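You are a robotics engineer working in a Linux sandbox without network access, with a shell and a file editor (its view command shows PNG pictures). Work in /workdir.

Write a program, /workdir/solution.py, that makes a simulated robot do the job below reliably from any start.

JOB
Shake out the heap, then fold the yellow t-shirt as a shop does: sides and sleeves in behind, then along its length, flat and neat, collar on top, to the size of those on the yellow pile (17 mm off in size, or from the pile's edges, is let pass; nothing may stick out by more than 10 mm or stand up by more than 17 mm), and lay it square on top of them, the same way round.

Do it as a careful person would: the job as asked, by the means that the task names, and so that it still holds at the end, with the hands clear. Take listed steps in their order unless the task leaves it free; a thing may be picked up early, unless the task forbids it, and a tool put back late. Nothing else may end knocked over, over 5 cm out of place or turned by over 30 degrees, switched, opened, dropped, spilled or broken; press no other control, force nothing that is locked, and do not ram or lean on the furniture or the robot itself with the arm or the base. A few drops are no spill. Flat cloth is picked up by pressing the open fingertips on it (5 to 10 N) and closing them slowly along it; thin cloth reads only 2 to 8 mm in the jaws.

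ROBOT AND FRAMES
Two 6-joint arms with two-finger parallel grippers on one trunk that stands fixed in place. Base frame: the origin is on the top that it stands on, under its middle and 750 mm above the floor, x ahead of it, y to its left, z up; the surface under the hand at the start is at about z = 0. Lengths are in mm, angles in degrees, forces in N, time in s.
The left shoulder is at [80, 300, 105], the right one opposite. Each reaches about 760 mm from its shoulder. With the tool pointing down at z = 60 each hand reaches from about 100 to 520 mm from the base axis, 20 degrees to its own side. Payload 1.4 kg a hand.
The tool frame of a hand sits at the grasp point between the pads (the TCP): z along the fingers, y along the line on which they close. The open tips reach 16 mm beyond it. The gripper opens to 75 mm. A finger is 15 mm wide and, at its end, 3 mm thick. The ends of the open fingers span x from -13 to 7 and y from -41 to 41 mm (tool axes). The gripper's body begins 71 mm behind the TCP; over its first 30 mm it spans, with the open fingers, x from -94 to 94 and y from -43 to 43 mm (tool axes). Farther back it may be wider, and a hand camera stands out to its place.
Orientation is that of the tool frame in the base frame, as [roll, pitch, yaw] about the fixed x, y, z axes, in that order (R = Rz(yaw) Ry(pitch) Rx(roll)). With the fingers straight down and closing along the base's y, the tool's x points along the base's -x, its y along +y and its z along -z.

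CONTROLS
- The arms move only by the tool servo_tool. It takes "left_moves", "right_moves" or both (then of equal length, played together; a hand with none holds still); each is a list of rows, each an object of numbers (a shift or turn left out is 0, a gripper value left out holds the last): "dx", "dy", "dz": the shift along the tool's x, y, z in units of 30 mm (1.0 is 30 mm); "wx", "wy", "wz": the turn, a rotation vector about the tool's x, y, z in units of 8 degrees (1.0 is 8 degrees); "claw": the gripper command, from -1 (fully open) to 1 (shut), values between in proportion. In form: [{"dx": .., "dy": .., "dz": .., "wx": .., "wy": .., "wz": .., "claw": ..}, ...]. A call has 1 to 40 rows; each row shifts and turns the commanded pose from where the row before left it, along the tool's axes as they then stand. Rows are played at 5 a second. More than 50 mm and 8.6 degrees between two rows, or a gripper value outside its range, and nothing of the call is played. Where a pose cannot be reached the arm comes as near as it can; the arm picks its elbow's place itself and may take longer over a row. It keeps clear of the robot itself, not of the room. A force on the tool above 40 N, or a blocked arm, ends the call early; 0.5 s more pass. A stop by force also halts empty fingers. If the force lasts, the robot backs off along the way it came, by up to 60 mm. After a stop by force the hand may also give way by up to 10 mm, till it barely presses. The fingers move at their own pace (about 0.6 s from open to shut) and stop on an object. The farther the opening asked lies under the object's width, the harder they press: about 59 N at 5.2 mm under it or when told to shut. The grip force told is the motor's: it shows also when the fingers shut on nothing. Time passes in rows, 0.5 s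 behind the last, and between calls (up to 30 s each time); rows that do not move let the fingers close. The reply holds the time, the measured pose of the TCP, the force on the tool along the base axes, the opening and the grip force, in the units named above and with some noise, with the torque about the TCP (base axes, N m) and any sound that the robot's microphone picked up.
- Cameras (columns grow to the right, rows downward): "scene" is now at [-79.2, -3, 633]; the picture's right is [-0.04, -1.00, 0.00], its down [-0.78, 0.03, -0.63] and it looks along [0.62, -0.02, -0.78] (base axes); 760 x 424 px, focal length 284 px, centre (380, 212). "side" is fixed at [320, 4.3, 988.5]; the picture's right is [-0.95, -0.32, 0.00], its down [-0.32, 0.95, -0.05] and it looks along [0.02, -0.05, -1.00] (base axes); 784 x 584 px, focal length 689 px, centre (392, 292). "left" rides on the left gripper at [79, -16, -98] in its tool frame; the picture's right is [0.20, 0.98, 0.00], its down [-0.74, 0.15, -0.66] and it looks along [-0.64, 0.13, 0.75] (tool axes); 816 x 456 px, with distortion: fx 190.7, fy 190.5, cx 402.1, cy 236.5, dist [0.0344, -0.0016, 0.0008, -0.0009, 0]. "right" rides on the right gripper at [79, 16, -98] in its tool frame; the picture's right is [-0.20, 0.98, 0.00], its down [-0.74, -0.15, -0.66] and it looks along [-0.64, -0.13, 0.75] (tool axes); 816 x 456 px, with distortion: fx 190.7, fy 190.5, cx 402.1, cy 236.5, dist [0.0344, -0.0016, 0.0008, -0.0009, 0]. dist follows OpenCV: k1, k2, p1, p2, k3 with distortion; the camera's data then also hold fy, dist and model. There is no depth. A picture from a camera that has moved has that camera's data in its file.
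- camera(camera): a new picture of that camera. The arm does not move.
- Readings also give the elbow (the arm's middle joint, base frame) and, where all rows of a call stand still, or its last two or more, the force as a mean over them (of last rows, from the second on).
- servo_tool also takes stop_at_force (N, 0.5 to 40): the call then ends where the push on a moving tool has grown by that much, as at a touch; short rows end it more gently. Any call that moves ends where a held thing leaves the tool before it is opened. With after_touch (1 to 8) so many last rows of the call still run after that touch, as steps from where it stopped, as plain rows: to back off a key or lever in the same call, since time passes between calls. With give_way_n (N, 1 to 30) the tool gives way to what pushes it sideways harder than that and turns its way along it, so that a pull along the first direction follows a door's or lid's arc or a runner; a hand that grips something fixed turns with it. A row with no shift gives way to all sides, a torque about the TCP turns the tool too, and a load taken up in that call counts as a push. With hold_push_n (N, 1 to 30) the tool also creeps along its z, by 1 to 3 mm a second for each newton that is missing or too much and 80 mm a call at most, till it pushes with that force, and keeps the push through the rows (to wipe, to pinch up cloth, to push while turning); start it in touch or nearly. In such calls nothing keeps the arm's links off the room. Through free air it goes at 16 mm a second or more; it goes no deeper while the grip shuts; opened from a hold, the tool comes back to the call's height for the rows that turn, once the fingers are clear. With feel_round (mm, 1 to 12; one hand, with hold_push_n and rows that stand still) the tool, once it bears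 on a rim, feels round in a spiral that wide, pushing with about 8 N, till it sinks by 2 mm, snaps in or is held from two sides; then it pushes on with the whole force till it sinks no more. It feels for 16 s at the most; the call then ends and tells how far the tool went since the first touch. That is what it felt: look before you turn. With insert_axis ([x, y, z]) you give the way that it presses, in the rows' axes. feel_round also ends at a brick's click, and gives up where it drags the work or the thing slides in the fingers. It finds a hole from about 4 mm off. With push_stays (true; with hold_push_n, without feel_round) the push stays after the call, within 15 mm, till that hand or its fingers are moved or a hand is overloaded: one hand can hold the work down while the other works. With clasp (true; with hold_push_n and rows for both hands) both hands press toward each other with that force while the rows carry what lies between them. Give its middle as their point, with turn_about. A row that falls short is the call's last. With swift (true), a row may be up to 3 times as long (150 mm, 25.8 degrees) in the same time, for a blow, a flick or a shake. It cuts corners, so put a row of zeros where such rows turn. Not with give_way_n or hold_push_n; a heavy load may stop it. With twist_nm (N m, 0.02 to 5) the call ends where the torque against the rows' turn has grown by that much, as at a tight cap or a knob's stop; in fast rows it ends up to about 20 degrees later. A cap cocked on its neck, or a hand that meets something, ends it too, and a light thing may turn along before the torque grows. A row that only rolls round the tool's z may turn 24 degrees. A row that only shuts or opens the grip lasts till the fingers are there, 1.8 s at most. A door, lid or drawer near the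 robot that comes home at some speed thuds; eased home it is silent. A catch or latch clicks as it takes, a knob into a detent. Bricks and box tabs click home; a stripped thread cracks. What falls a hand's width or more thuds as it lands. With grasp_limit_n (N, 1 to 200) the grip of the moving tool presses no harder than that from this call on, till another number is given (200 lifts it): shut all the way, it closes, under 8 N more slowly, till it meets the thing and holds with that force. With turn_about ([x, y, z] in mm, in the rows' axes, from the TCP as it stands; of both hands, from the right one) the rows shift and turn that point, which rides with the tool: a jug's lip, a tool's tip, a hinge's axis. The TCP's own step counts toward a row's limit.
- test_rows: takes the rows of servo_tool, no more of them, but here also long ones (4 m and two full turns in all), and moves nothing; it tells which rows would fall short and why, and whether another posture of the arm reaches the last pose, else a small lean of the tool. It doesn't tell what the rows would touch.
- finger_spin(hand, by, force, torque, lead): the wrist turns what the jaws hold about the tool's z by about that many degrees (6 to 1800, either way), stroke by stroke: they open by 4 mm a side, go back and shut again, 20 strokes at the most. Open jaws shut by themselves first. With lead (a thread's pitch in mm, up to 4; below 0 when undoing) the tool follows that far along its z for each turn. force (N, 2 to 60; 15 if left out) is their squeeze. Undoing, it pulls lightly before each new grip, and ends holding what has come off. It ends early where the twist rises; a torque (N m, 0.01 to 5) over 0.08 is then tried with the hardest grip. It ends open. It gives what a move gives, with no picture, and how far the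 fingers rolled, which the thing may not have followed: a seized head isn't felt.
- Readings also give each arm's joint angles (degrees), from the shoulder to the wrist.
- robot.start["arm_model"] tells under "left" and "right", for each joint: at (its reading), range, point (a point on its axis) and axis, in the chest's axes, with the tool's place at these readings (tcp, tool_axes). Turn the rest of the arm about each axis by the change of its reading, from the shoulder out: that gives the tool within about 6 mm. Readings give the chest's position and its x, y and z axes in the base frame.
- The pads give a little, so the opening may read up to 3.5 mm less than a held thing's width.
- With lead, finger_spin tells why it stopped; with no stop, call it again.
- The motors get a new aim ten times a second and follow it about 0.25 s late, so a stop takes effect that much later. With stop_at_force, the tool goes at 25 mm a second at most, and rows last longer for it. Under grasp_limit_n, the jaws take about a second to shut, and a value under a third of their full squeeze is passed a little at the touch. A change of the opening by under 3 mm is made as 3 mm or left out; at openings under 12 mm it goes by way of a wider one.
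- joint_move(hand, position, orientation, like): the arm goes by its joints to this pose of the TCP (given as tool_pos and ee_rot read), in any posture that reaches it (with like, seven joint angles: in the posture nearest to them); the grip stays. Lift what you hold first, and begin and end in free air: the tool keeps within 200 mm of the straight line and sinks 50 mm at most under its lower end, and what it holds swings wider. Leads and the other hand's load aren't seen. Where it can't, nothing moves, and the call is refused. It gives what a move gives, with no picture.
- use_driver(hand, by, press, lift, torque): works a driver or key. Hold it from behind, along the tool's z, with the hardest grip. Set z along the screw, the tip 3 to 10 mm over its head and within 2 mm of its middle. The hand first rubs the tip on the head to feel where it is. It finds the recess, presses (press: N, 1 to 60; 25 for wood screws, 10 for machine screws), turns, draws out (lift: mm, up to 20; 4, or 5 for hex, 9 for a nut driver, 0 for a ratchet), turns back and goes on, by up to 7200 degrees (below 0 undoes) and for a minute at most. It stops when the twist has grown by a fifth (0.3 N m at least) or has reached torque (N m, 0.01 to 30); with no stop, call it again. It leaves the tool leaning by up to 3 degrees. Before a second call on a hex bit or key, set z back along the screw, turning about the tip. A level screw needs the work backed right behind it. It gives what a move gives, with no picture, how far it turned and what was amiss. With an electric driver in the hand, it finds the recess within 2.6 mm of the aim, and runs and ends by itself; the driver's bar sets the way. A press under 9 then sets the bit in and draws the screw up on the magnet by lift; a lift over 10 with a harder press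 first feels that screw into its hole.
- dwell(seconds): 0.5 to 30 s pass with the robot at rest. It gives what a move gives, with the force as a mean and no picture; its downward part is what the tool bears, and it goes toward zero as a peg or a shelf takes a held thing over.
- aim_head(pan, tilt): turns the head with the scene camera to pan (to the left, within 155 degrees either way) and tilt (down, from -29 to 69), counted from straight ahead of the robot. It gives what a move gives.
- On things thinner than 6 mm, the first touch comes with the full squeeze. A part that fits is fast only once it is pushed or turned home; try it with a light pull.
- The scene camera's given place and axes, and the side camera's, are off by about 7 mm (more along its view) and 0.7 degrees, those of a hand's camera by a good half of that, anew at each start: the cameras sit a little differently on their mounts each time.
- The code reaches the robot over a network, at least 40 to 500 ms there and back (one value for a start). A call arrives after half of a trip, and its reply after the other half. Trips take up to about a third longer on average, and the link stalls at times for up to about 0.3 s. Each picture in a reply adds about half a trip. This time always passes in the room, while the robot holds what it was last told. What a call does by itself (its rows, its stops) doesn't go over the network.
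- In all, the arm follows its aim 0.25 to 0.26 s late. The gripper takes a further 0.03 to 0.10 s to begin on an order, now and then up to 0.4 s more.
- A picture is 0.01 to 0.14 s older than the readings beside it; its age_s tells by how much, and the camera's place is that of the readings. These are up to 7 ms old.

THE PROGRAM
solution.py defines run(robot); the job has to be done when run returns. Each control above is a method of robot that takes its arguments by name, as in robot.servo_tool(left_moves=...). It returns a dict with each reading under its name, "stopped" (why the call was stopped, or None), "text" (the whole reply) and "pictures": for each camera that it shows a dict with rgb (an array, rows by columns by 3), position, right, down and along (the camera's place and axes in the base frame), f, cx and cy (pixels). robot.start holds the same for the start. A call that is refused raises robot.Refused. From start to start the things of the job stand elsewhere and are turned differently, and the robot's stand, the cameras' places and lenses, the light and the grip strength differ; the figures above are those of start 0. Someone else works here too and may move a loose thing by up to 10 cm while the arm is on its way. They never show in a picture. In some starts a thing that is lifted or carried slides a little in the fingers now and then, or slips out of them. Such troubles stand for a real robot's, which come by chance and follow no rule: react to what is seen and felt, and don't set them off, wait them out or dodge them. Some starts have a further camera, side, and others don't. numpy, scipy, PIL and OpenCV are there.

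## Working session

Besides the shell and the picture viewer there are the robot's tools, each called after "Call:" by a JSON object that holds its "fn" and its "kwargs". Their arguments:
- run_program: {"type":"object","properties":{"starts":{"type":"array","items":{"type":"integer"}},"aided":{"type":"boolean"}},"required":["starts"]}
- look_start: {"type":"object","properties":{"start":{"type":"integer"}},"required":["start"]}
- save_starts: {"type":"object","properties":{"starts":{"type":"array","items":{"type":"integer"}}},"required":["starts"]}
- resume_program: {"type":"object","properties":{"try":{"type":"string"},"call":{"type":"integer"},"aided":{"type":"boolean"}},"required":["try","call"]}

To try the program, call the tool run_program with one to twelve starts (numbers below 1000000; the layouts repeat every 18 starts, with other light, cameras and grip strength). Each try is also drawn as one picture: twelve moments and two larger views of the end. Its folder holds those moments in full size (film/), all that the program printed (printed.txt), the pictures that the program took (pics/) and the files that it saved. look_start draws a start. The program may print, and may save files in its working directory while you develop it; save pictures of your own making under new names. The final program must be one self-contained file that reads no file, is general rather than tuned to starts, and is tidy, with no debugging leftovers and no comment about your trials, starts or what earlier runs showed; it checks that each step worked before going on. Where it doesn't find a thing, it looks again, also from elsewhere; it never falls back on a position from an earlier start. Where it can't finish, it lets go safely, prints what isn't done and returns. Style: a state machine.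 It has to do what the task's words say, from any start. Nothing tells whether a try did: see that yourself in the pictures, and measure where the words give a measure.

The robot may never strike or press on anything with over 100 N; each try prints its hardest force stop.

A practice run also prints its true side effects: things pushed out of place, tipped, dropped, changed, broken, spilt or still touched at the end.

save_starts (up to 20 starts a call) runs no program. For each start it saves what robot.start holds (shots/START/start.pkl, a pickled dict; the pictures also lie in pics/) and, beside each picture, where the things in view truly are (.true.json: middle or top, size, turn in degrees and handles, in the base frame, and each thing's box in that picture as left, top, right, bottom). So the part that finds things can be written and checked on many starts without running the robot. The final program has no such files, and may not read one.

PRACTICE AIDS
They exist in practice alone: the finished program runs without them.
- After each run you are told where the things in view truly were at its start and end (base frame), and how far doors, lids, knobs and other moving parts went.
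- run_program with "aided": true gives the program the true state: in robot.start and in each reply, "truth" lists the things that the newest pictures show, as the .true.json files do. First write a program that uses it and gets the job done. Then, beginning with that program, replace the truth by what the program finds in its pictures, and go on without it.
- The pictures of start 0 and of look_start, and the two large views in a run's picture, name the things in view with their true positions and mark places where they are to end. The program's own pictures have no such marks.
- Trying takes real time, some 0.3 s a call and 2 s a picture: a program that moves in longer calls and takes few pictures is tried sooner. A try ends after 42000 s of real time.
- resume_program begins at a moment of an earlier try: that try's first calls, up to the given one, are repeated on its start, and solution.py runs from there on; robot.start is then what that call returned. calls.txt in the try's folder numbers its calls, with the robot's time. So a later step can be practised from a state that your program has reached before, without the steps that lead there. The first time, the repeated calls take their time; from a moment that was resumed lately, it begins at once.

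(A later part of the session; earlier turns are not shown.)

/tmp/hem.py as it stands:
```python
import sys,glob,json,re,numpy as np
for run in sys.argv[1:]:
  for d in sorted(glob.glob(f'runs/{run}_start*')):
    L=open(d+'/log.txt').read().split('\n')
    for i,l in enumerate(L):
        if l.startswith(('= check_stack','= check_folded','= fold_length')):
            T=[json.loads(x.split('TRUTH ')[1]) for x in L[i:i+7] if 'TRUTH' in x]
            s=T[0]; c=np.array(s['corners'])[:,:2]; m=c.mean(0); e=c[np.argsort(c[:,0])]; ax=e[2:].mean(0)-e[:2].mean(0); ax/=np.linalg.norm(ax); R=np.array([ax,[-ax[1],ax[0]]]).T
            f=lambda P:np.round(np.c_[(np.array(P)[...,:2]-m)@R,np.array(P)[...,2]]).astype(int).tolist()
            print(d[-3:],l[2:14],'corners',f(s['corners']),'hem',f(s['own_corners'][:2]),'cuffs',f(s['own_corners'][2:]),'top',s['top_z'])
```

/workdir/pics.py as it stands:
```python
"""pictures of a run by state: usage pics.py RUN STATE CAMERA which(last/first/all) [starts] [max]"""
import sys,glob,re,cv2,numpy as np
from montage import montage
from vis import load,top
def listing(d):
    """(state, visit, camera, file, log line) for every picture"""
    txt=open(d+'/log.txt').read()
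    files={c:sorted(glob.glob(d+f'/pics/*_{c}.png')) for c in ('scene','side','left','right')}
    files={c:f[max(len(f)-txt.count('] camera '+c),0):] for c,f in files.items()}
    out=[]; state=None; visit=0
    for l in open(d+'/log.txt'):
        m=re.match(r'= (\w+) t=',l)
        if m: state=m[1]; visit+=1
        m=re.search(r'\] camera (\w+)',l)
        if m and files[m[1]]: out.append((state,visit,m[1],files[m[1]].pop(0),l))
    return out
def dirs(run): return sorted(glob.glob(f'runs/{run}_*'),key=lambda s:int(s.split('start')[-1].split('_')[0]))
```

Call:
{"fn": "run_program", "kwargs": {"starts": [234,236,237,239,241,242,244,245,246,248,249,251], "aided": true}}

```text
start 234: the program ran to its end; ended at 758 s after 411 calls; force stops 0; side effects: rs tray was pushed out of place; picture: runs/069_start234/film.png
truly, at the start (base frame, mm): yellow t-shirt middle [381.0, 74.0, 33.0], its own corners (two of the hem, then the upper outer ends) [[393.0, 96.0, 1.0], [394.0, 44.0, 2.0], [430.0, -3.0, 1.0], [323.0, 112.0, 1.0]], the middle of its top edge [388.0, 49.0, 69.0], 18% lying open; folded yellow t-shirt middle [365.0, -352.0, 35.0], turned 111.0 degrees; folded yellow t-shirt middle [362.0, -348.0, 14.0], turned 109.0 degrees; stock tray middle [364.0, -349.0, 11.0], turned 110.0 degrees
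truly, at the end (base frame, mm): yellow t-shirt middle [345.0, -8.0, 9.0], its own corners (two of the hem, then the upper outer ends) [[145.0, 4.0, 30.0], [128.0, -15.0, 18.0], [467.0, 12.0, 7.0], [487.0, 17.0, 27.0]], the middle of its top edge [533.0, 16.0, 2.0], 47% lying open; folded yellow t-shirt middle [314.0, -397.0, 35.0], turned 87.0 degrees; folded yellow t-shirt middle [313.0, -389.0, 14.0], turned 86.0 degrees; stock tray middle [314.0, -391.0, 11.0], turned 86.0 degrees
check_stack: the shirt does not lie square on the pile
fold_length: the sides are not folded in as they should be

start 236: the program ran to its end; ended at 163 s after 119 calls; force stops 0; side effects: rs tee on the floor; picture: runs/069_start236/film.png
truly, at the start (base frame, mm): yellow t-shirt middle [352.0, 95.0, 33.0], its own corners (two of the hem, then the upper outer ends) [[365.0, 117.0, 1.0], [364.0, 65.0, 2.0], [399.0, 17.0, 1.0], [296.0, 136.0, 1.0]], the middle of its top edge [359.0, 70.0, 69.0], 18% lying open; folded yellow t-shirt middle [308.0, -399.0, 35.0], turned 72.0 degrees; folded yellow t-shirt middle [310.0, -394.0, 14.0], turned 70.0 degrees; stock tray middle [309.0, -396.0, 11.0], turned 71.0 degrees
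truly, at the end (base frame, mm): yellow t-shirt middle [511.0, -57.0, -734.0], its own corners (two of the hem, then the upper outer ends) [[632.0, -121.0, -739.0], [421.0, -13.0, -720.0], [516.0, 143.0, -743.0], [511.0, -279.0, -749.0]], the middle of its top edge [431.0, -78.0, -748.0], 34% lying open; folded yellow t-shirt middle [298.0, -397.0, 35.0], turned 92.0 degrees; folded yellow t-shirt middle [296.0, -392.0, 14.0], turned 90.0 degrees; stock tray middle [298.0, -391.0, 11.0], turned 91.0 degrees
take_hem: no cloth is seen on the table
grab_heap: the heap is not seen
grab_heap: the heap is not seen
grab_heap: the heap is not seen
grab_heap: the heap is not seen
grab_heap: the heap is not seen

start 237: the program ran to its end; ended at 655 s after 296 calls; force stops 1, the hardest at 42 N; side effects: rs tray was pushed out of place; rs tee is still touched; picture: runs/069_start237/film.png
truly, at the start (base frame, mm): yellow t-shirt middle [360.0, 333.0, 33.0], its own corners (two of the hem, then the upper outer ends) [[378.0, 351.0, 1.0], [363.0, 301.0, 2.0], [384.0, 245.0, 1.0], [317.0, 387.0, 1.0]], the middle of its top edge [359.0, 307.0, 69.0], 18% lying open; folded yellow t-shirt middle [322.0, 1.0, 35.0], turned 86.0 degrees; folded yellow t-shirt middle [322.0, 10.0, 14.0], turned 84.0 degrees; stock tray middle [323.0, 4.0, 11.0], turned 85.0 degrees
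truly, at the end (base frame, mm): yellow t-shirt middle [420.0, 42.0, 415.0], its own corners (two of the hem, then the upper outer ends) [[399.0, -134.0, 252.0], [428.0, -198.0, 456.0], [403.0, 119.0, 385.0], [416.0, 169.0, 249.0]], the middle of its top edge [415.0, 182.0, 495.0], 16% lying open
fold_side: a move was stopped
grab_heap: a move was stopped
take_hem: the hem does not lie open

start 239: the program ran to its end; ended at 671 s after 316 calls; force stops 0; side effects: rs tray was pushed out of place; rs tee is still touched; picture: runs/069_start239/film.png
truly, at the start (base frame, mm): yellow t-shirt middle [311.0, 181.0, 33.0], its own corners (two of the hem, then the upper outer ends) [[332.0, 194.0, 1.0], [306.0, 149.0, 2.0], [314.0, 90.0, 1.0], [281.0, 243.0, 1.0]], the middle of its top edge [304.0, 155.0, 69.0], 18% lying open; folded yellow t-shirt middle [294.0, -223.0, 35.0], turned 99.0 degrees; folded yellow t-shirt middle [290.0, -223.0, 14.0], turned 98.0 degrees; stock tray middle [293.0, -220.0, 11.0], turned 99.0 degrees
truly, at the end (base frame, mm): yellow t-shirt middle [410.0, -106.0, 299.0], its own corners (two of the hem, then the upper outer ends) [[396.0, -133.0, 167.0], [407.0, 39.0, 90.0], [443.0, -73.0, 145.0], [432.0, -175.0, 495.0]], the middle of its top edge [492.0, -167.0, 382.0], 21% lying open
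check_stack: the shirt does not lie square on the pile

start 241: the program ran to its end; ended at 674 s after 330 calls; force stops 0; side effects: rs tray was pushed out of place; rs tee is still touched; picture: runs/069_start241/film.png
truly, at the start (base frame, mm): yellow t-shirt middle [318.0, -63.0, 33.0], its own corners (two of the hem, then the upper outer ends) [[333.0, -43.0, 1.0], [326.0, -94.0, 2.0], [356.0, -146.0, 1.0], [266.0, -17.0, 1.0]], the middle of its top edge [322.0, -90.0, 69.0], 18% lying open; folded yellow t-shirt middle [293.0, -483.0, 35.0], turned 95.0 degrees; folded yellow t-shirt middle [289.0, -481.0, 14.0], turned 94.0 degrees; stock tray middle [293.0, -480.0, 11.0], turned 94.0 degrees
truly, at the end (base frame, mm): yellow t-shirt middle [424.0, -49.0, 372.0], its own corners (two of the hem, then the upper outer ends) [[413.0, 124.0, 230.0], [411.0, 150.0, 476.0], [399.0, -140.0, 452.0], [439.0, -143.0, 167.0]], the middle of its top edge [400.0, -148.0, 416.0], 15% lying open
check_stack: the shirt does not lie square on the pile

start 242: the program ran to its end; ended at 425 s after 209 calls; force stops 0; side effects: none; picture: runs/069_start242/film.png
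truly, at the start (base frame, mm): yellow t-shirt middle [366.0, -66.0, 33.0], its own corners (two of the hem, then the upper outer ends) [[378.0, -44.0, 1.0], [378.0, -96.0, 2.0], [414.0, -143.0, 1.0], [309.0, -27.0, 1.0]], the middle of its top edge [373.0, -91.0, 69.0], 18% lying open; folded yellow t-shirt middle [338.0, -446.0, 35.0], turned 96.0 degrees; folded yellow t-shirt middle [334.0, -445.0, 14.0], turned 95.0 degrees; stock tray middle [337.0, -443.0, 11.0], turned 96.0 degrees
truly, at the end (base frame, mm): yellow t-shirt middle [362.0, -435.0, 57.0], its own corners (two of the hem, then the upper outer ends) [[269.0, -483.0, 50.0], [265.0, -394.0, 53.0], [296.0, -454.0, 56.0], [312.0, -401.0, 60.0]], the middle of its top edge [250.0, -443.0, 47.0], 28% lying open; folded yellow t-shirt middle [347.0, -436.0, 35.0], turned 97.0 degrees; folded yellow t-shirt middle [343.0, -435.0, 14.0], turned 95.0 degrees; stock tray middle [347.0, -426.0, 11.0], turned 95.0 degrees
done: the shirt lies folded on the pile

start 244: the program ran to its end; ended at 543 s after 280 calls; force stops 0; side effects: none; picture: runs/069_start244/film.png
truly, at the start (base frame, mm): yellow t-shirt middle [346.0, 422.0, 33.0], its own corners (two of the hem, then the upper outer ends) [[352.0, 446.0, 1.0], [364.0, 396.0, 2.0], [410.0, 357.0, 1.0], [282.0, 447.0, 1.0]], the middle of its top edge [358.0, 399.0, 69.0], 18% lying open; folded yellow t-shirt middle [351.0, -31.0, 35.0], turned 71.0 degrees; folded yellow t-shirt middle [353.0, -27.0, 14.0], turned 69.0 degrees; stock tray middle [352.0, -28.0, 11.0], turned 70.0 degrees
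truly, at the end (base frame, mm): yellow t-shirt middle [370.0, -55.0, 58.0], its own corners (two of the hem, then the upper outer ends) [[272.0, -72.0, 60.0], [278.0, 2.0, 50.0], [364.0, 16.0, 57.0], [302.0, -65.0, 60.0]], the middle of its top edge [272.0, -14.0, 48.0], 25% lying open; folded yellow t-shirt middle [351.0, -57.0, 35.0], turned 73.0 degrees
done: the shirt lies folded on the pile

start 245: the program ran to its end; ended at 923 s after 403 calls; force stops 0; side effects: rs tray was pushed out of place; picture: runs/069_start245/film.png
truly, at the start (base frame, mm): yellow t-shirt middle [364.0, 56.0, 33.0], its own corners (two of the hem, then the upper outer ends) [[382.0, 74.0, 1.0], [367.0, 24.0, 2.0], [389.0, -32.0, 1.0], [320.0, 110.0, 1.0]], the middle of its top edge [364.0, 30.0, 69.0], 18% lying open; folded yellow t-shirt middle [317.0, -203.0, 35.0], turned 65.0 degrees; folded yellow t-shirt middle [320.0, -203.0, 14.0], turned 64.0 degrees; stock tray middle [318.0, -201.0, 11.0], turned 65.0 degrees
truly, at the end (base frame, mm): yellow t-shirt middle [404.0, -231.0, 58.0], its own corners (two of the hem, then the upper outer ends) [[319.0, -260.0, 53.0], [304.0, -176.0, 50.0], [382.0, -280.0, 60.0], [340.0, -260.0, 70.0]], the middle of its top edge [288.0, -214.0, 47.0], 25% lying open; folded yellow t-shirt middle [394.0, -227.0, 35.0], turned 88.0 degrees; folded yellow t-shirt middle [392.0, -220.0, 14.0], turned 87.0 degrees; stock tray middle [392.0, -223.0, 11.0], turned 87.0 degrees

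start 246: the program ran to its end; ended at 651 s after 309 calls; force stops 0; side effects: rs tray was pushed out of place; rs tee is still touched; picture: runs/069_start246/film.png
truly, at the start (base frame, mm): yellow t-shirt middle [409.0, 231.0, 33.0], its own corners (two of the hem, then the upper outer ends) [[415.0, 255.0, 1.0], [429.0, 205.0, 2.0], [477.0, 169.0, 1.0], [344.0, 253.0, 1.0]], the middle of its top edge [423.0, 208.0, 69.0], 18% lying open; folded yellow t-shirt middle [370.0, -207.0, 35.0], turned 85.0 degrees; folded yellow t-shirt middle [369.0, -198.0, 14.0], turned 84.0 degrees; stock tray middle [370.0, -204.0, 11.0], turned 85.0 degrees
truly, at the end (base frame, mm): yellow t-shirt middle [419.0, -109.0, 289.0], its own corners (two of the hem, then the upper outer ends) [[422.0, -202.0, 488.0], [442.0, -204.0, 327.0], [420.0, 43.0, 167.0], [474.0, -87.0, 221.0]], the middle of its top edge [400.0, -115.0, 95.0], 17% lying open
fold_side: the fingers hold too little

start 248: the program ran to its end; ended at 659 s after 331 calls; force stops 0; side effects: rs tray was pushed out of place; rs tee is still touched; picture: runs/069_start248/film.png
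truly, at the start (base frame, mm): yellow t-shirt middle [216.0, 92.0, 33.0], its own corners (two of the hem, then the upper outer ends) [[210.0, 117.0, 1.0], [246.0, 79.0, 2.0], [305.0, 69.0, 1.0], [148.0, 82.0, 1.0]], the middle of its top edge [239.0, 78.0, 69.0], 18% lying open; folded yellow t-shirt middle [516.0, -195.0, 35.0], turned 126.0 degrees; folded yellow t-shirt middle [508.0, -186.0, 14.0], turned 125.0 degrees; stock tray middle [514.0, -193.0, 11.0], turned 126.0 degrees
truly, at the end (base frame, mm): yellow t-shirt middle [430.0, -136.0, 262.0], its own corners (two of the hem, then the upper outer ends) [[403.0, -185.0, 420.0], [402.0, -158.0, 467.0], [379.0, -100.0, 148.0], [518.0, -142.0, 124.0]], the middle of its top edge [433.0, -58.0, 103.0], 12% lying open
check_folded: the folded shirt is not neat or not of the pile's size
fold_side: no clear way for the arm

start 249: the program ran to its end; ended at 359 s after 188 calls; force stops 0; side effects: none; picture: runs/069_start249/film.png
truly, at the start (base frame, mm): yellow t-shirt middle [335.0, 71.0, 33.0], its own corners (two of the hem, then the upper outer ends) [[356.0, 85.0, 1.0], [331.0, 39.0, 2.0], [340.0, -20.0, 1.0], [303.0, 132.0, 1.0]], the middle of its top edge [328.0, 45.0, 69.0], 18% lying open; folded yellow t-shirt middle [286.0, -261.0, 35.0], turned 74.0 degrees; folded yellow t-shirt middle [287.0, -254.0, 14.0], turned 72.0 degrees; stock tray middle [286.0, -258.0, 11.0], turned 73.0 degrees
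truly, at the end (base frame, mm): yellow t-shirt middle [287.0, -262.0, 59.0], its own corners (two of the hem, then the upper outer ends) [[173.0, -284.0, 53.0], [197.0, -217.0, 51.0], [238.0, -296.0, 69.0], [250.0, -224.0, 67.0]], the middle of its top edge [179.0, -247.0, 50.0], 26% lying open; folded yellow t-shirt middle [274.0, -248.0, 35.0], turned 74.0 degrees; folded yellow t-shirt middle [276.0, -241.0, 14.0], turned 72.0 degrees; stock tray middle [274.0, -244.0, 11.0], turned 73.0 degrees
done: the shirt lies folded on the pile

start 251: the program ran to its end; ended at 345 s after 184 calls; force stops 0; side effects: rs tee on the floor; rs tray was pushed out of place; picture: runs/069_start251/film.png
truly, at the start (base frame, mm): yellow t-shirt middle [327.0, 85.0, 33.0], its own corners (two of the hem, then the upper outer ends) [[347.0, 100.0, 1.0], [326.0, 52.0, 2.0], [338.0, -6.0, 1.0], [292.0, 144.0, 1.0]], the middle of its top edge [323.0, 59.0, 69.0], 18% lying open; folded yellow t-shirt middle [299.0, -328.0, 35.0], turned 115.0 degrees; folded yellow t-shirt middle [296.0, -321.0, 14.0], turned 113.0 degrees; stock tray middle [298.0, -325.0, 11.0], turned 114.0 degrees
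truly, at the end (base frame, mm): yellow t-shirt middle [479.0, -88.0, -740.0], its own corners (two of the hem, then the upper outer ends) [[701.0, -71.0, -738.0], [516.0, 13.0, -746.0], [376.0, 112.0, -748.0], [529.0, -280.0, -747.0]], the middle of its top edge [375.0, -108.0, -748.0], 54% lying open; folded yellow t-shirt middle [293.0, -392.0, 35.0], turned 90.0 degrees; folded yellow t-shirt middle [292.0, -386.0, 14.0], turned 88.0 degrees; stock tray middle [293.0, -389.0, 11.0], turned 89.0 degrees
take_hem: no cloth is seen on the table
grab_heap: the heap is not seen
grab_heap: the heap is not seen
grab_heap: the heap is not seen
grab_heap: the heap is not seen
grab_heap: the heap is not seen
```

```bash
cd /workdir; for s in 236 251; do echo == $s; grep -n "^=" runs/069_start$s/log.txt | cut -c1-200 | head -70 | tail -42; done
```

```text
== 236
1:= survey t=0 #0
8:= park_tray t=5.2 #6
22:=   tray [-1, -6] 2 twist 0
23:= grab_heap t=22.5 #19
30:= hang t=36.7 #25
35:=   hang area 20k print 0 at None depths [0, 196, 208, 133, 0, 0] half 0 tilt/dep/w/over/mid [40, 142, 108, 87, -123]
45:= hang t=58.7 #36
50:=   hang area 43k print 0 at None depths [0, 0, 296, 365, 371, 392] half 0 tilt/dep/w/over/mid [-16, 347, 168, 44, 161]
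60:= stretch t=76.5 #47
70:=   hang area 74k print 0 at None depths [243, 234, 237, 237, 237, 231] half 222 tilt/dep/w/over/mid [2, 240, 300, 2, 13]
71:= choose_regrip t=86.7 #56
72:= lay_lower_edge t=86.7 #56
73:=   lay from 232
75:= take_hem t=93.7 #57
78:= TROUBLE Trouble no cloth is seen on the table | line ['take', 'hem_corners', 'lying']
81:= park_tray t=97.5 #61
85:= grab_heap t=100.7 #64
93:= TROUBLE Trouble the heap is not seen | line ['find_heap']
96:= grab_heap t=110.6 #73
104:= TROUBLE Trouble the heap is not seen | line ['find_heap']
107:= grab_heap t=121.0 #82
115:= TROUBLE Trouble the heap is not seen | line ['find_heap']
118:= park_tray t=131.3 #91
122:= grab_heap t=135.1 #94
130:= TROUBLE Trouble the heap is not seen | line ['find_heap']
133:= grab_heap t=145.1 #103
141:= TROUBLE Trouble the heap is not seen | line ['find_heap']
144:= grab_heap t=155.6 #112
152:= TROUBLE Trouble the heap is not seen | line ['find_heap']
153:= STOP
154:= END t=163.0 real 1135
== 251
22:=   tray [-4, 2] 2 twist 0
23:= grab_heap t=28.4 #19
30:= hang t=44.7 #25
35:=   hang area 41k print 0 at None depths [0, 257, 338, 392, 359, 0] half 0 tilt/dep/w/over/mid [-40, 277, 144, 84, 209]
45:= hang t=74.3 #36
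50:=   hang area 22k print 0 at None depths [0, 0, 137, 251, 311, 0] half 0 tilt/dep/w/over/mid [-40, 196, 78, 119, 210]
60:= hang t=97.5 #47
65:=   hang area 39k print 0 at None depths [356, 366, 384, 374, 362, 0] half 0 tilt/dep/w/over/mid [6, 375, 162, -7, -53]
75:= hang t=125.7 #58
80:=   hang area 21k print 0 at None depths [0, 0, 136, 238, 316, 226] half 0 tilt/dep/w/over/mid [-40, 195, 96, 114, 215]
90:= hang t=152.7 #69
95:=   hang area 38k print 0 at None depths [0, 378, 384, 288, 261, 0] half 0 tilt/dep/w/over/mid [-40, 323, 120, 48, 190]
105:= hang t=180.7 #80
110:=   hang area 30k print 0 at None depths [0, 0, 352, 391, 406, 361] half 0 tilt/dep/w/over/mid [-40, 288, 108, 51, 251]
120:= stretch t=201.1 #91
131:=   hang area 49k print 2511 at [67, 471] depths [68, 179, 209, 194, 179, 155] half 240 tilt/dep/w/over/mid [26, 183, 252, 75, -3]
132:= choose_regrip t=214.2 #101
133:= trade t=214.2 #101
137:=   hang area 28k print 0 at None depths [0, 86, 197, 281, 335, 0] half 240 tilt/dep/w/over/mid [-40, 213, 102, 151, 223]
147:= stretch t=237.0 #111
158:=   hang area 70k print 0 at None depths [233, 233, 233, 236, 233, 239] half 214 tilt/dep/w/over/mid [-2, 236, 288, 6, 3]
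159:= choose_regrip t=250.5 #121
160:= lay_lower_edge t=250.5 #121
161:=   lay from 232
163:= take_hem t=258.0 #122
166:= TROUBLE Trouble no cloth is seen on the table | line ['take', 'hem_corners', 'lying']
169:= park_tray t=263.0 #126
173:= grab_heap t=266.8 #129
181:= TROUBLE Trouble the heap is not seen | line ['find_heap']
184:= grab_heap t=279.5 #138
192:= TROUBLE Trouble the heap is not seen | line ['find_heap']
195:= grab_heap t=292.2 #147
203:= TROUBLE Trouble the heap is not seen | line ['find_heap']
206:= park_tray t=305.0 #156
210:= grab_heap t=309.7 #159
218:= TROUBLE Trouble the heap is not seen | line ['find_heap']
221:= grab_heap t=322.6 #168
229:= TROUBLE Trouble the heap is not seen | line ['find_heap']
232:= grab_heap t=335.5 #177
240:= TROUBLE Trouble the heap is not seen | line ['find_heap']
241:= STOP
242:= END t=344.4 real 3515
```

```bash
cd /workdir && python /tmp/neck.py 069; python /tmp/hem.py 069; python /tmp/un.py 069; cat /tmp/g.py /tmp/t.py
```

```text
234 far [[109, 80], [-96, 99]] ['felt right [0, -9] -2', 'felt left [-1, -3] 1', 'fold end [-99, 70]', 'fold end [-103, -76]']
     neck [-131, 10] 67   hands [('l', [67, 70], 87, '[201,-6,-189]', '6.6'), ('r', [70, -71], 84, '[200,5,-188]', '6.9')]     neck [-110, 14] 47     neck [-104, 9] 47     neck [-106, 10] 47     neck [-106, 10] 47
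239 far [[106, 75], [-85, 105]] ['felt right [2, -5] -5', 'felt left [0, -1] 7', 'fold end [-103, 60]', 'fold end [-102, -62]']
     neck [-125, 13] 65   hands [('l', [65, 54], 92, '[202,-8,-190]', '7.0'), ('r', [69, -64], 80, '[203,-2,-190]', '7.0')]     neck [-105, 7] 47     neck [-104, 6] 47     neck [-103, 8] 47     neck [-103, 8] 47
241 far [[104, -89], [106, 81]] ['felt right [9, -17] -4', 'felt right [10, -18] -5', 'felt left [4, -16] 9', 'fold end [-105, 65]', 'fold end [-104, -66]']
     neck [-116, -8] 53   hands [('l', [60, 61], 94, '[199,4,-189]', '7.6'), ('r', [70, -69], 82, '[199,6,-188]', '7.0')]     neck [-112, -2] 52     neck [-113, 0] 51     neck [-114, 6] 44     neck [-114, 6] 44
242 far [[110, -93], [119, 77]] ['felt right [18, -9] -5', 'felt right [19, -9] -6', 'felt left [12, -6] 4', 'fold end [-103, 64]', 'fold end [-101, -66]']
     neck [-111, -2] 74   hands [('l', [69, 61], 94, '[207,4,-186]', '8.0'), ('r', [72, -74], 80, '[204,7,-189]', '8.0')]     neck [-91, 5] 49     neck [-94, 5] 48     neck [-96, 3] 47     neck [-96, 3] 47
244 far [[119, 82], [-89, 86]] ['felt right [5, -13] 0', 'felt left [1, -3] 1', 'fold end [-100, 63]', 'fold end [-106, -63]']
     neck [-118, 25] 66   hands [('l', [67, 62], 90, '[206,-6,-186]', '7.8'), ('r', [75, -67], 87, '[209,5,-188]', '6.4')]     neck [-92, 11] 48     neck [-94, 13] 47     neck [-87, 16] 48     neck [-87, 16] 48
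245 far [[111, -73], [106, 78]] ['felt right [10, -4] -2', 'felt left [13, 13] -12', 'felt left [13, 11] -12', 'fold end [-108, 60]', 'fold end [-107, -60]']
     neck [-128, 21] 56   hands [('l', [77, 71], 74, '[210,-6,-189]', '7.3'), ('r', [80, -54], 85, '[212,7,-188]', '6.9')]     neck [-106, 5] 47     neck [-105, 6] 47     neck [-106, 9] 47     neck [-106, 9] 47
249 far [[113, -83], [95, 87]] ['felt right [5, 4] -3', 'felt left [1, 6] 2', 'fold end [-99, 71]', 'fold end [-103, -64]']
     neck [-123, -8] 74   hands [('l', [70, 64], 91, '[208,-2,-187]', '6.6'), ('r', [71, -66], 84, '[205,7,-188]', '7.3')]     neck [-90, -19] 56     neck [-91, -20] 55     neck [-92, -24] 50     neck [-92, -24] 50
234 fold_length  corners [[-203, 68, 4], [-199, -68, 6], [195, -94, 6], [207, 94, 18]] hem [[-185, -18, 19], [-194, 4, 8]] cuffs [[152, -39, 10], [132, 22, 27]] top 41.0
234 check_folded corners [[-88, 87, 17], [-101, -87, 13], [96, -85, 17], [93, 85, 11]] hem [[96, -38, 15], [101, -17, 12]] cuffs [[31, -45, 6], [16, 18, 14]] top 36.0
234 check_stack  corners [[-94, -92, 67], [104, -84, 65], [98, 84, 54], [-108, 92, 50]] hem [[-76, -91, 49], [-85, 35, 47]] cuffs [[-57, -32, 63], [-46, 14, 53]] top 78.0
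234 fold_length  corners [[-208, 64, 6], [-202, -64, 5], [206, -96, 10], [204, 96, 12]] hem [[-173, 24, 30], [-191, 6, 18]] cuffs [[149, 11, 7], [170, 15, 27]] top 44.0
239 fold_length  corners [[-201, -66, 4], [200, -94, 3], [200, 94, 1], [-199, 66, 3]] hem [[-189, -38, 30], [-193, 9, 20]] cuffs [[159, -45, 14], [157, 33, 24]] top 32.0
239 check_folded corners [[-104, -82, 18], [104, -70, 7], [102, 70, 16], [-103, 82, 20]] hem [[98, -16, 3], [106, 0, 2]] cuffs [[26, -44, 6], [29, 43, 10]] top 34.0
239 check_stack  corners [[-91, -102, 60], [95, -78, 53], [94, 78, 59], [-98, 102, 59]] hem [[-102, -67, 52], [-104, 33, 50]] cuffs [[-66, -46, 59], [-61, 40, 59]] top 81.0
241 fold_length  corners [[-206, -75, 7], [201, -87, 6], [209, 87, -15], [-204, 75, 9]] hem [[-199, -42, 30], [-199, 16, 16]] cuffs [[136, -58, 12], [162, -36, 16]] top 31.0
241 check_folded corners [[-102, -87, 16], [90, -90, 9], [105, 90, 7], [-92, 87, 8]] hem [[97, -41, 8], [85, 17, 5]] cuffs [[26, -55, 7], [52, -34, 10]] top 33.0
241 check_stack  corners [[-111, 97, 43], [-105, -97, 47], [110, -85, 61], [106, 85, 54]] hem [[-59, -75, 51], [-72, 49, 52]] cuffs [[-70, -30, 59], [-66, -38, 51]] top 76.0
242 fold_length  corners [[-204, 79, 5], [-202, -79, 10], [194, -91, 11], [212, 91, 9]] hem [[-195, -20, 21], [-198, 30, 13]] cuffs [[157, -18, 15], [156, 31, 32]] top 37.0
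242 check_folded corners [[-99, 83, 18], [-104, -83, 13], [106, -83, 9], [96, 83, 3]] hem [[104, -27, 4], [94, 22, 4]] cuffs [[42, -27, 12], [44, 26, 18]] top 32.0
242 check_stack  corners [[-104, 94, 57], [-98, -94, 56], [99, -85, 59], [103, 85, 61]] hem [[-96, -37, 50], [-91, 53, 53]] cuffs [[-66, -10, 56], [-45, 42, 60]] top 77.0
244 fold_length  corners [[-210, 68, 4], [-214, -68, 10], [212, -73, 7], [211, 73, 4]] hem [[-206, -22, 19], [-210, 7, 23]] cuffs [[134, 45, 10], [127, -13, 29]] top 40.0
244 check_folded corners [[-103, 76, 16], [-104, -76, 15], [102, -67, 8], [105, 67, 6]] hem [[84, -34, 6], [99, 9, 2]] cuffs [[9, 47, 9], [10, -15, 21]] top 38.0
244 check_stack  corners [[-105, -79, 64], [103, -75, 61], [104, 75, 55], [-103, 79, 58]] hem [[-85, -46, 60], [-102, 27, 50]] cuffs [[-24, 65, 57], [-60, -32, 60]] top 79.0
245 fold_length  corners [[-221, 68, 12], [-212, -68, 13], [210, -69, 10], [223, 69, 8]] hem [[-203, -3, 35], [-207, 16, 22]] cuffs [[117, -38, 21], [149, -34, 9]] top 38.0
245 check_folded corners [[-104, 75, 18], [-98, -75, 17], [92, -74, 5], [109, 74, 7]] hem [[80, -15, 4], [102, 18, 3]] cuffs [[-1, -43, 16], [32, -38, 5]] top 35.0
245 check_stack  corners [[-114, 78, 58], [-100, -78, 46], [104, -75, 53], [110, 75, 52]] hem [[-77, -25, 53], [-89, 60, 50]] cuffs [[-15, -47, 60], [-56, -25, 70]] top 80.0
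248 fold_length  corners [[-204, -84, 10], [200, -78, 8], [216, 78, -5], [-212, 84, 7]] hem [[-199, -7, 18], [-206, 24, 16]] cuffs [[145, -16, 6], [146, 54, 21]] top 31.0
248 check_folded corners [[-105, -82, 15], [103, -67, 4], [105, 67, 5], [-103, 82, 20]] hem [[100, -23, 5], [102, 25, 3]] cuffs [[28, -23, 5], [29, 48, 14]] top 43.0
249 fold_length  corners [[-197, 72, 13], [-194, -72, 15], [188, -92, 0], [203, 92, -3]] hem [[-189, -38, 20], [-191, -5, 10]] cuffs [[150, -50, 6], [168, 25, 19]] top 29.0
249 check_folded corners [[-99, 85, 17], [-100, -85, 13], [100, -76, 3], [100, 76, 15]] hem [[109, -32, -7], [104, 2, 5]] cuffs [[11, -52, 6], [35, 27, 12]] top 38.0
249 check_stack  corners [[-92, 92, 55], [-93, -92, 48], [92, -86, 60], [93, 86, 58]] hem [[-105, -43, 54], [-93, 26, 51]] cuffs [[-39, -44, 69], [-39, 29, 67]] top 78.0
234 
    grab@23 H342 H473 S(h222 t40 d196 w330 o38 P) T314 S(h182 t-2 d285 w246 o15) LAY HEM141(h145 t-12 d374 w258 o79 P) SPREAD 
    FOLD@160 
    grab@440 H292 H348 H318 H521 S(h199 t8 d216 w228 o123) T289 S(h152 t-22 d230 w270 o66) T313 S(h220 t26 d126 w306 o25) T291 S(h193 t4 d271 w288 o-4) LAY HEM145(h149 t-28 d351 w252 o76 P) SPREAD 
    FOLD@689 
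    grab@758
236 
    grab@22 H208 H392 S(h222 t2 d240 w300 o2) LAY HEM !no cloth is seen on the table 
    grab@101 !the heap is not seen 
    grab@111 !the heap is not seen 
    grab@121 !the heap is not seen 
    grab@135 !the heap is not seen 
    grab@145 !the heap is not seen 
    grab@156 !the heap is not seen
237 
    grab@30 H326 H396 S(h180 t-20 d155 w282 o99) T268 S(h202 t36 d274 w234 o73) T421 S(h192 t6 d309 w276 o2 P) LAY HEM140(h144 t16 d374 w252 o60) TURN HEMr137(h141 t-2 d402 w258 o75 P) SPREAD 
    FOLD@291 
    grab@335 !a move was stopped 
    grab@358 H318 H390 S(h201 t-14 d106 w300 o64) U H411 S(h183 t-14 d82 w264 o89) U H397 S(h198 t40 d166 w234 o10) T196 S(h133 t-22 d284 w276 o11) LAY HEM !the hem does not lie open 
    grab@578 H282 H506 S(h201 t2 d243 w162 o165) T
239 
    grab@27 H380 H550 S(h222 t8 d241 w228 o78 P) T320 S(h222 t2 d238 w282 o-2) LAY HEM139(h143 t-6 d368 w246 o83 P) SPREAD 
    FOLD@184 
    grab@480 H314 H472 S(h243 t-18 d160 w282 o98) T274 S(h189 t18 d262 w270 o90) T338 S(h240 t-16 d145 w258 o109) T271 S(h178 t-28 d91 w288 o78) U H
241 
    grab@10 H234 H478 S(h183 t-16 d321 w282 o5) LAY HEM138(h142 t-12 d392 w246 o95 P) SPREAD 
    FOLD@135 
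    grab@454 H267 H266 H512 S(h242 t-16 d132 w318 o77) T244 S(h178 t30 d200 w210 o113) T255 S(h162 t28 d113 w144 o50) U H363 H506 S(h160 t6 d283 w222 o89) T
242 
    grab@10 H382 H479 S(h242 t20 d225 w270 o104 P) T365 S(h211 t-8 d237 w294 o-6) LAY HEM144(h148 t-10 d385 w282 o68 P) SPREAD 
    FOLD@164
244 
    grab@39 H361 H434 S(h221 t28 d201 w216 o127) T268 S(h198 t40 d200 w186 o82) T312 S(h239 t20 d235 w246 o99 P) T327 S(h222 t2 d242 w276 o7) LAY HEM137(h141 t-14 d358 w246 o73 P) SPREAD HEM145(h149 t-4 d370 w258 o80 P) SPREAD 
    FOLD@289
245 
    grab@31 H361 H432 S(h202 t-8 d142 w192 o167) T214 S(h161 t28 d276 w204 o28) T348 S(h180 t-4 d171 w204 o39) T228 S(h180 t28 d111 w216 o29) U H410 S(h182 t40 d240 w216 o72 P) T297 S(h194 t40 d175 w246 o19) T228 S(h162 t40 d132 w90 o168) U H434 S(h238 t34 d132 w270 o17) T230 S(h153 t-14 d80 w306 o-5) U H578 S(h160 t22 d195 w210 o0) T173 H457 S(h240 t-16 d230 w288 o119) T333 S(h238 t-2 d285 w330 o-2) LAY HEM150(h154 t16 d386 w252 o45) TURN HEM141(h145 t10 d405 w258 o85 P) SPREAD 
    FOLD@656
246 
    grab@26 H358 H437 S(h222 t36 d154 w288 o-1) T216 S(h138 t18 d68 w312 o-9) U H446 S(h218 t28 d131 w264 o32) U H451 S(h202 t20 d189 w240 o88 P) T298 S(h180 t4 d260 w252 o10) LAY HEM134(h140 t-10 d359 w246 o48 P) SPREAD 
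    FOLD@297 
    grab@370 H319 H362 H375 H441 S(h201 t40 d176 w234 o68) T259 S(h178 t40 d288 w210 o77) T306 S(h220 t10 d234 w222 o82) T277 S(h179 t14 d185 w228 o137) T262 S(h200 t26 d125 w222 o82) U H
248 
    grab@25 H339 H446 S(h238 t32 d175 w348 o33 P) T329 S(h202 t2 d220 w288 o-2) LAY HEM145(h149 t14 d370 w246 o95 P) SPREAD 
    FOLD@175 
    grab@320 H114 H353 H447 S(h212 t2 d229 w288 o0) LAY HEM142(h146 t-6 d364 w246 o99 P) SPREAD 
    FOLD@462 
    grab@541 H288 H409 S(h199 t-16 d120 w270 o99) T203 S(h151 t-14 d95 w276 o69) U H
249 
    grab@24 H239 H440 S(h212 t2 d258 w300 o0) LAY HEM146(h150 t34 d343 w222 o72 P) SPREAD 
    FOLD@143
251 
    grab@28 H392 H311 H384 H316 H384 H406 S(h240 t26 d183 w252 o75 P) T335 S(h214 t-2 d236 w288 o6) LAY HEM !no cloth is seen on the table 
    grab@267 !the heap is not seen 
    grab@280 !the heap is not seen 
    grab@292 !the heap is not seen 
    grab@310 !the heap is not seen 
    grab@323 !the heap is not seen 
    grab@336 !the heap is not seen
import sys; sys.path.insert(0,'/workdir')
from pics import *
d='runs/'+sys.argv[1].replace('_','_start'); A=listing(d)
S=[e for e in A if e[0] in sys.argv[2].split(',') and e[2] in sys.argv[3].split(',')]
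S=S[eval('slice(%s)'%sys.argv[4])] if len(sys.argv)>4 else S
montage([e[3] for e in S],3,660,'v/a.png',[e[0]+e[4][:6] for e in S])
import sys; sys.path.insert(0,'/workdir')
from pics import *
ims=[];lab=[]
for n in sys.argv[1].split(','):
    A=listing('runs/'+n.replace('_','_start'))
    S=[e for e in A if e[0] in sys.argv[2].split(',') and e[2] in sys.argv[3].split(',')]
    S=S[eval('slice(%s)'%sys.argv[4])] if len(sys.argv)>4 else S
    ims+=[np.clip(top(load(e[3]),(60,620),(-280,280),4,1.0)*1.2,0,255).astype(np.uint8) for e in S]; lab+=[n[4:]+e[0]+e[4][:6] for e in S]
montage(ims,6,330,'v/a.png',lab)
```

```bash
cd /workdir && sed -n 68,80p runs/069_start236/log.txt | cut -c1-300; sed -n 156,168p runs/069_start251/log.txt | cut -c1-300; ls runs/069_start236/film runs/069_start236/pics | head -60; python /tmp/g.py 069_236 survey,stretch,take_hem scene,side
```

```text
 #55 [934s t=86.7] aim_head  
 #56 [936s t=] camera scene  [[411,-132,233],[401,165,248],[398,214,487],[413,-224,469]] n[436,-2,433] open 0.16 top 536.0
=   hang area 74k print 0 at None depths [243, 234, 237, 237, 237, 231] half 222 tilt/dep/w/over/mid [2, 240, 300, 2, 13]
= choose_regrip t=86.7 #56
= lay_lower_edge t=86.7 #56
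=   lay from 232
 #57 [1063s t=93.7]    | l29 [330,318,228] e[-70,88,-262] a[72,-36,-27] F[0,0,2] g40.6/0 | r29 [333,-321,230] e[-67,-91,-260] a[72,36,27] F[0,0,-1] g39.7/0
= take_hem t=93.7 #57
 #58 [1074s t=94.9] aim_head  
 #59 [1074s t=] camera scene  [[632,-121,-739],[421,-13,-720],[516,143,-743],[511,-279,-749]] n[431,-78,-748] open 0.34 top -695.0
= TROUBLE Trouble no cloth is seen on the table | line ['take', 'hem_corners', 'lying']
 #60 [1076s t=96.5]    | l3 [329,319,293] e[-1,-1,63] a[26,2,4] F[0,0,2] g30.4/0 | r3 [331,-319,294] e[1,1,64] a[26,-2,-4] F[-2,0,-5] g29.8/0
 #61 [1076s t=97.5]    | l2 [329,320,231] e[-1,0,-64] a[34,2,4] F[2,1,4] g30.4/0 | r2 [330,-320,229] e[0,0,-66] a[34,-2,-4] F[1,0,3] g29.8/0
 #120 [3370s t=250.5] aim_head  
 #121 [3375s t=] camera scene  [[441,-168,225],[401,133,249],[397,205,486],[421,-184,490]] n[412,1,425] open 0.13 top 526.0
=   hang area 70k print 0 at None depths [233, 233, 233, 236, 233, 239] half 214 tilt/dep/w/over/mid [-2, 236, 288, 6, 3]
= choose_regrip t=250.5 #121
= lay_lower_edge t=250.5 #121
=   lay from 232
 #122 [3455s t=258.0]    | l29 [334,323,232] e[-66,99,-258] a[72,-36,-27] F[2,0,2] g40.3/0 | r29 [330,-321,232] e[-70,-97,-258] a[72,36,27] F[1,0,1] g40.0/0
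= take_hem t=258.0 #122
 #123 [3456s t=259.4] aim_head  
 #124 [3457s t=] camera scene  [[701,-71,-738],[516,13,-746],[376,112,-748],[529,-280,-747]] n[375,-108,-748] open 0.54 top -700.0
= TROUBLE Trouble no cloth is seen on the table | line ['take', 'hem_corners', 'lying']
 #125 [3458s t=261.6]    | l3 [329,320,295] e[-1,0,65] a[26,2,4] F[0,1,-2] g30.3/0 | r3 [332,-319,294] e[2,1,64] a[26,-2,-4] F[-2,0,-4] g29.9/0
 #126 [3459s t=263.0]    | l2 [330,320,228] e[0,0,-67] a[34,2,4] F[1,1,2] g30.3/0 | r2 [331,-320,230] e[1,0,-65] a[34,-2,-4] F[2,0,2] g29.9/0
runs/069_start236/film:
00_0s.png
01_9s.png
02_37s.png
03_51s.png
04_70s.png
05_94s.png
06_105s.png
07_116s.png
08_126s.png
09_138s.png
10_152s.png
11_163s.png

runs/069_start236/pics:
000_left.json
000_left.png
000_right.json
000_right.png
000_scene.json
000_scene.png
000_side.json
000_side.png
002_scene.json
002_scene.png
004_scene.json
004_scene.png
006_scene.json
006_scene.png
009_scene.json
009_scene.png
011_right.json
011_right.png
021_scene.json
021_scene.png
024_scene.json
024_scene.png
026_left.json
026_left.png
033_scene.json
033_scene.png
037_scene.json
037_scene.png
039_right.json
039_right.png
047_scene.json
047_scene.png
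050_scene.json
050_scene.png
052_left.json
052_left.png
065_scene.json
065_scene.png
069_scene.json
069_scene.png
075_scene.json
075_scene.png
078_scene.json
078_scene.png
080_scene.json
```

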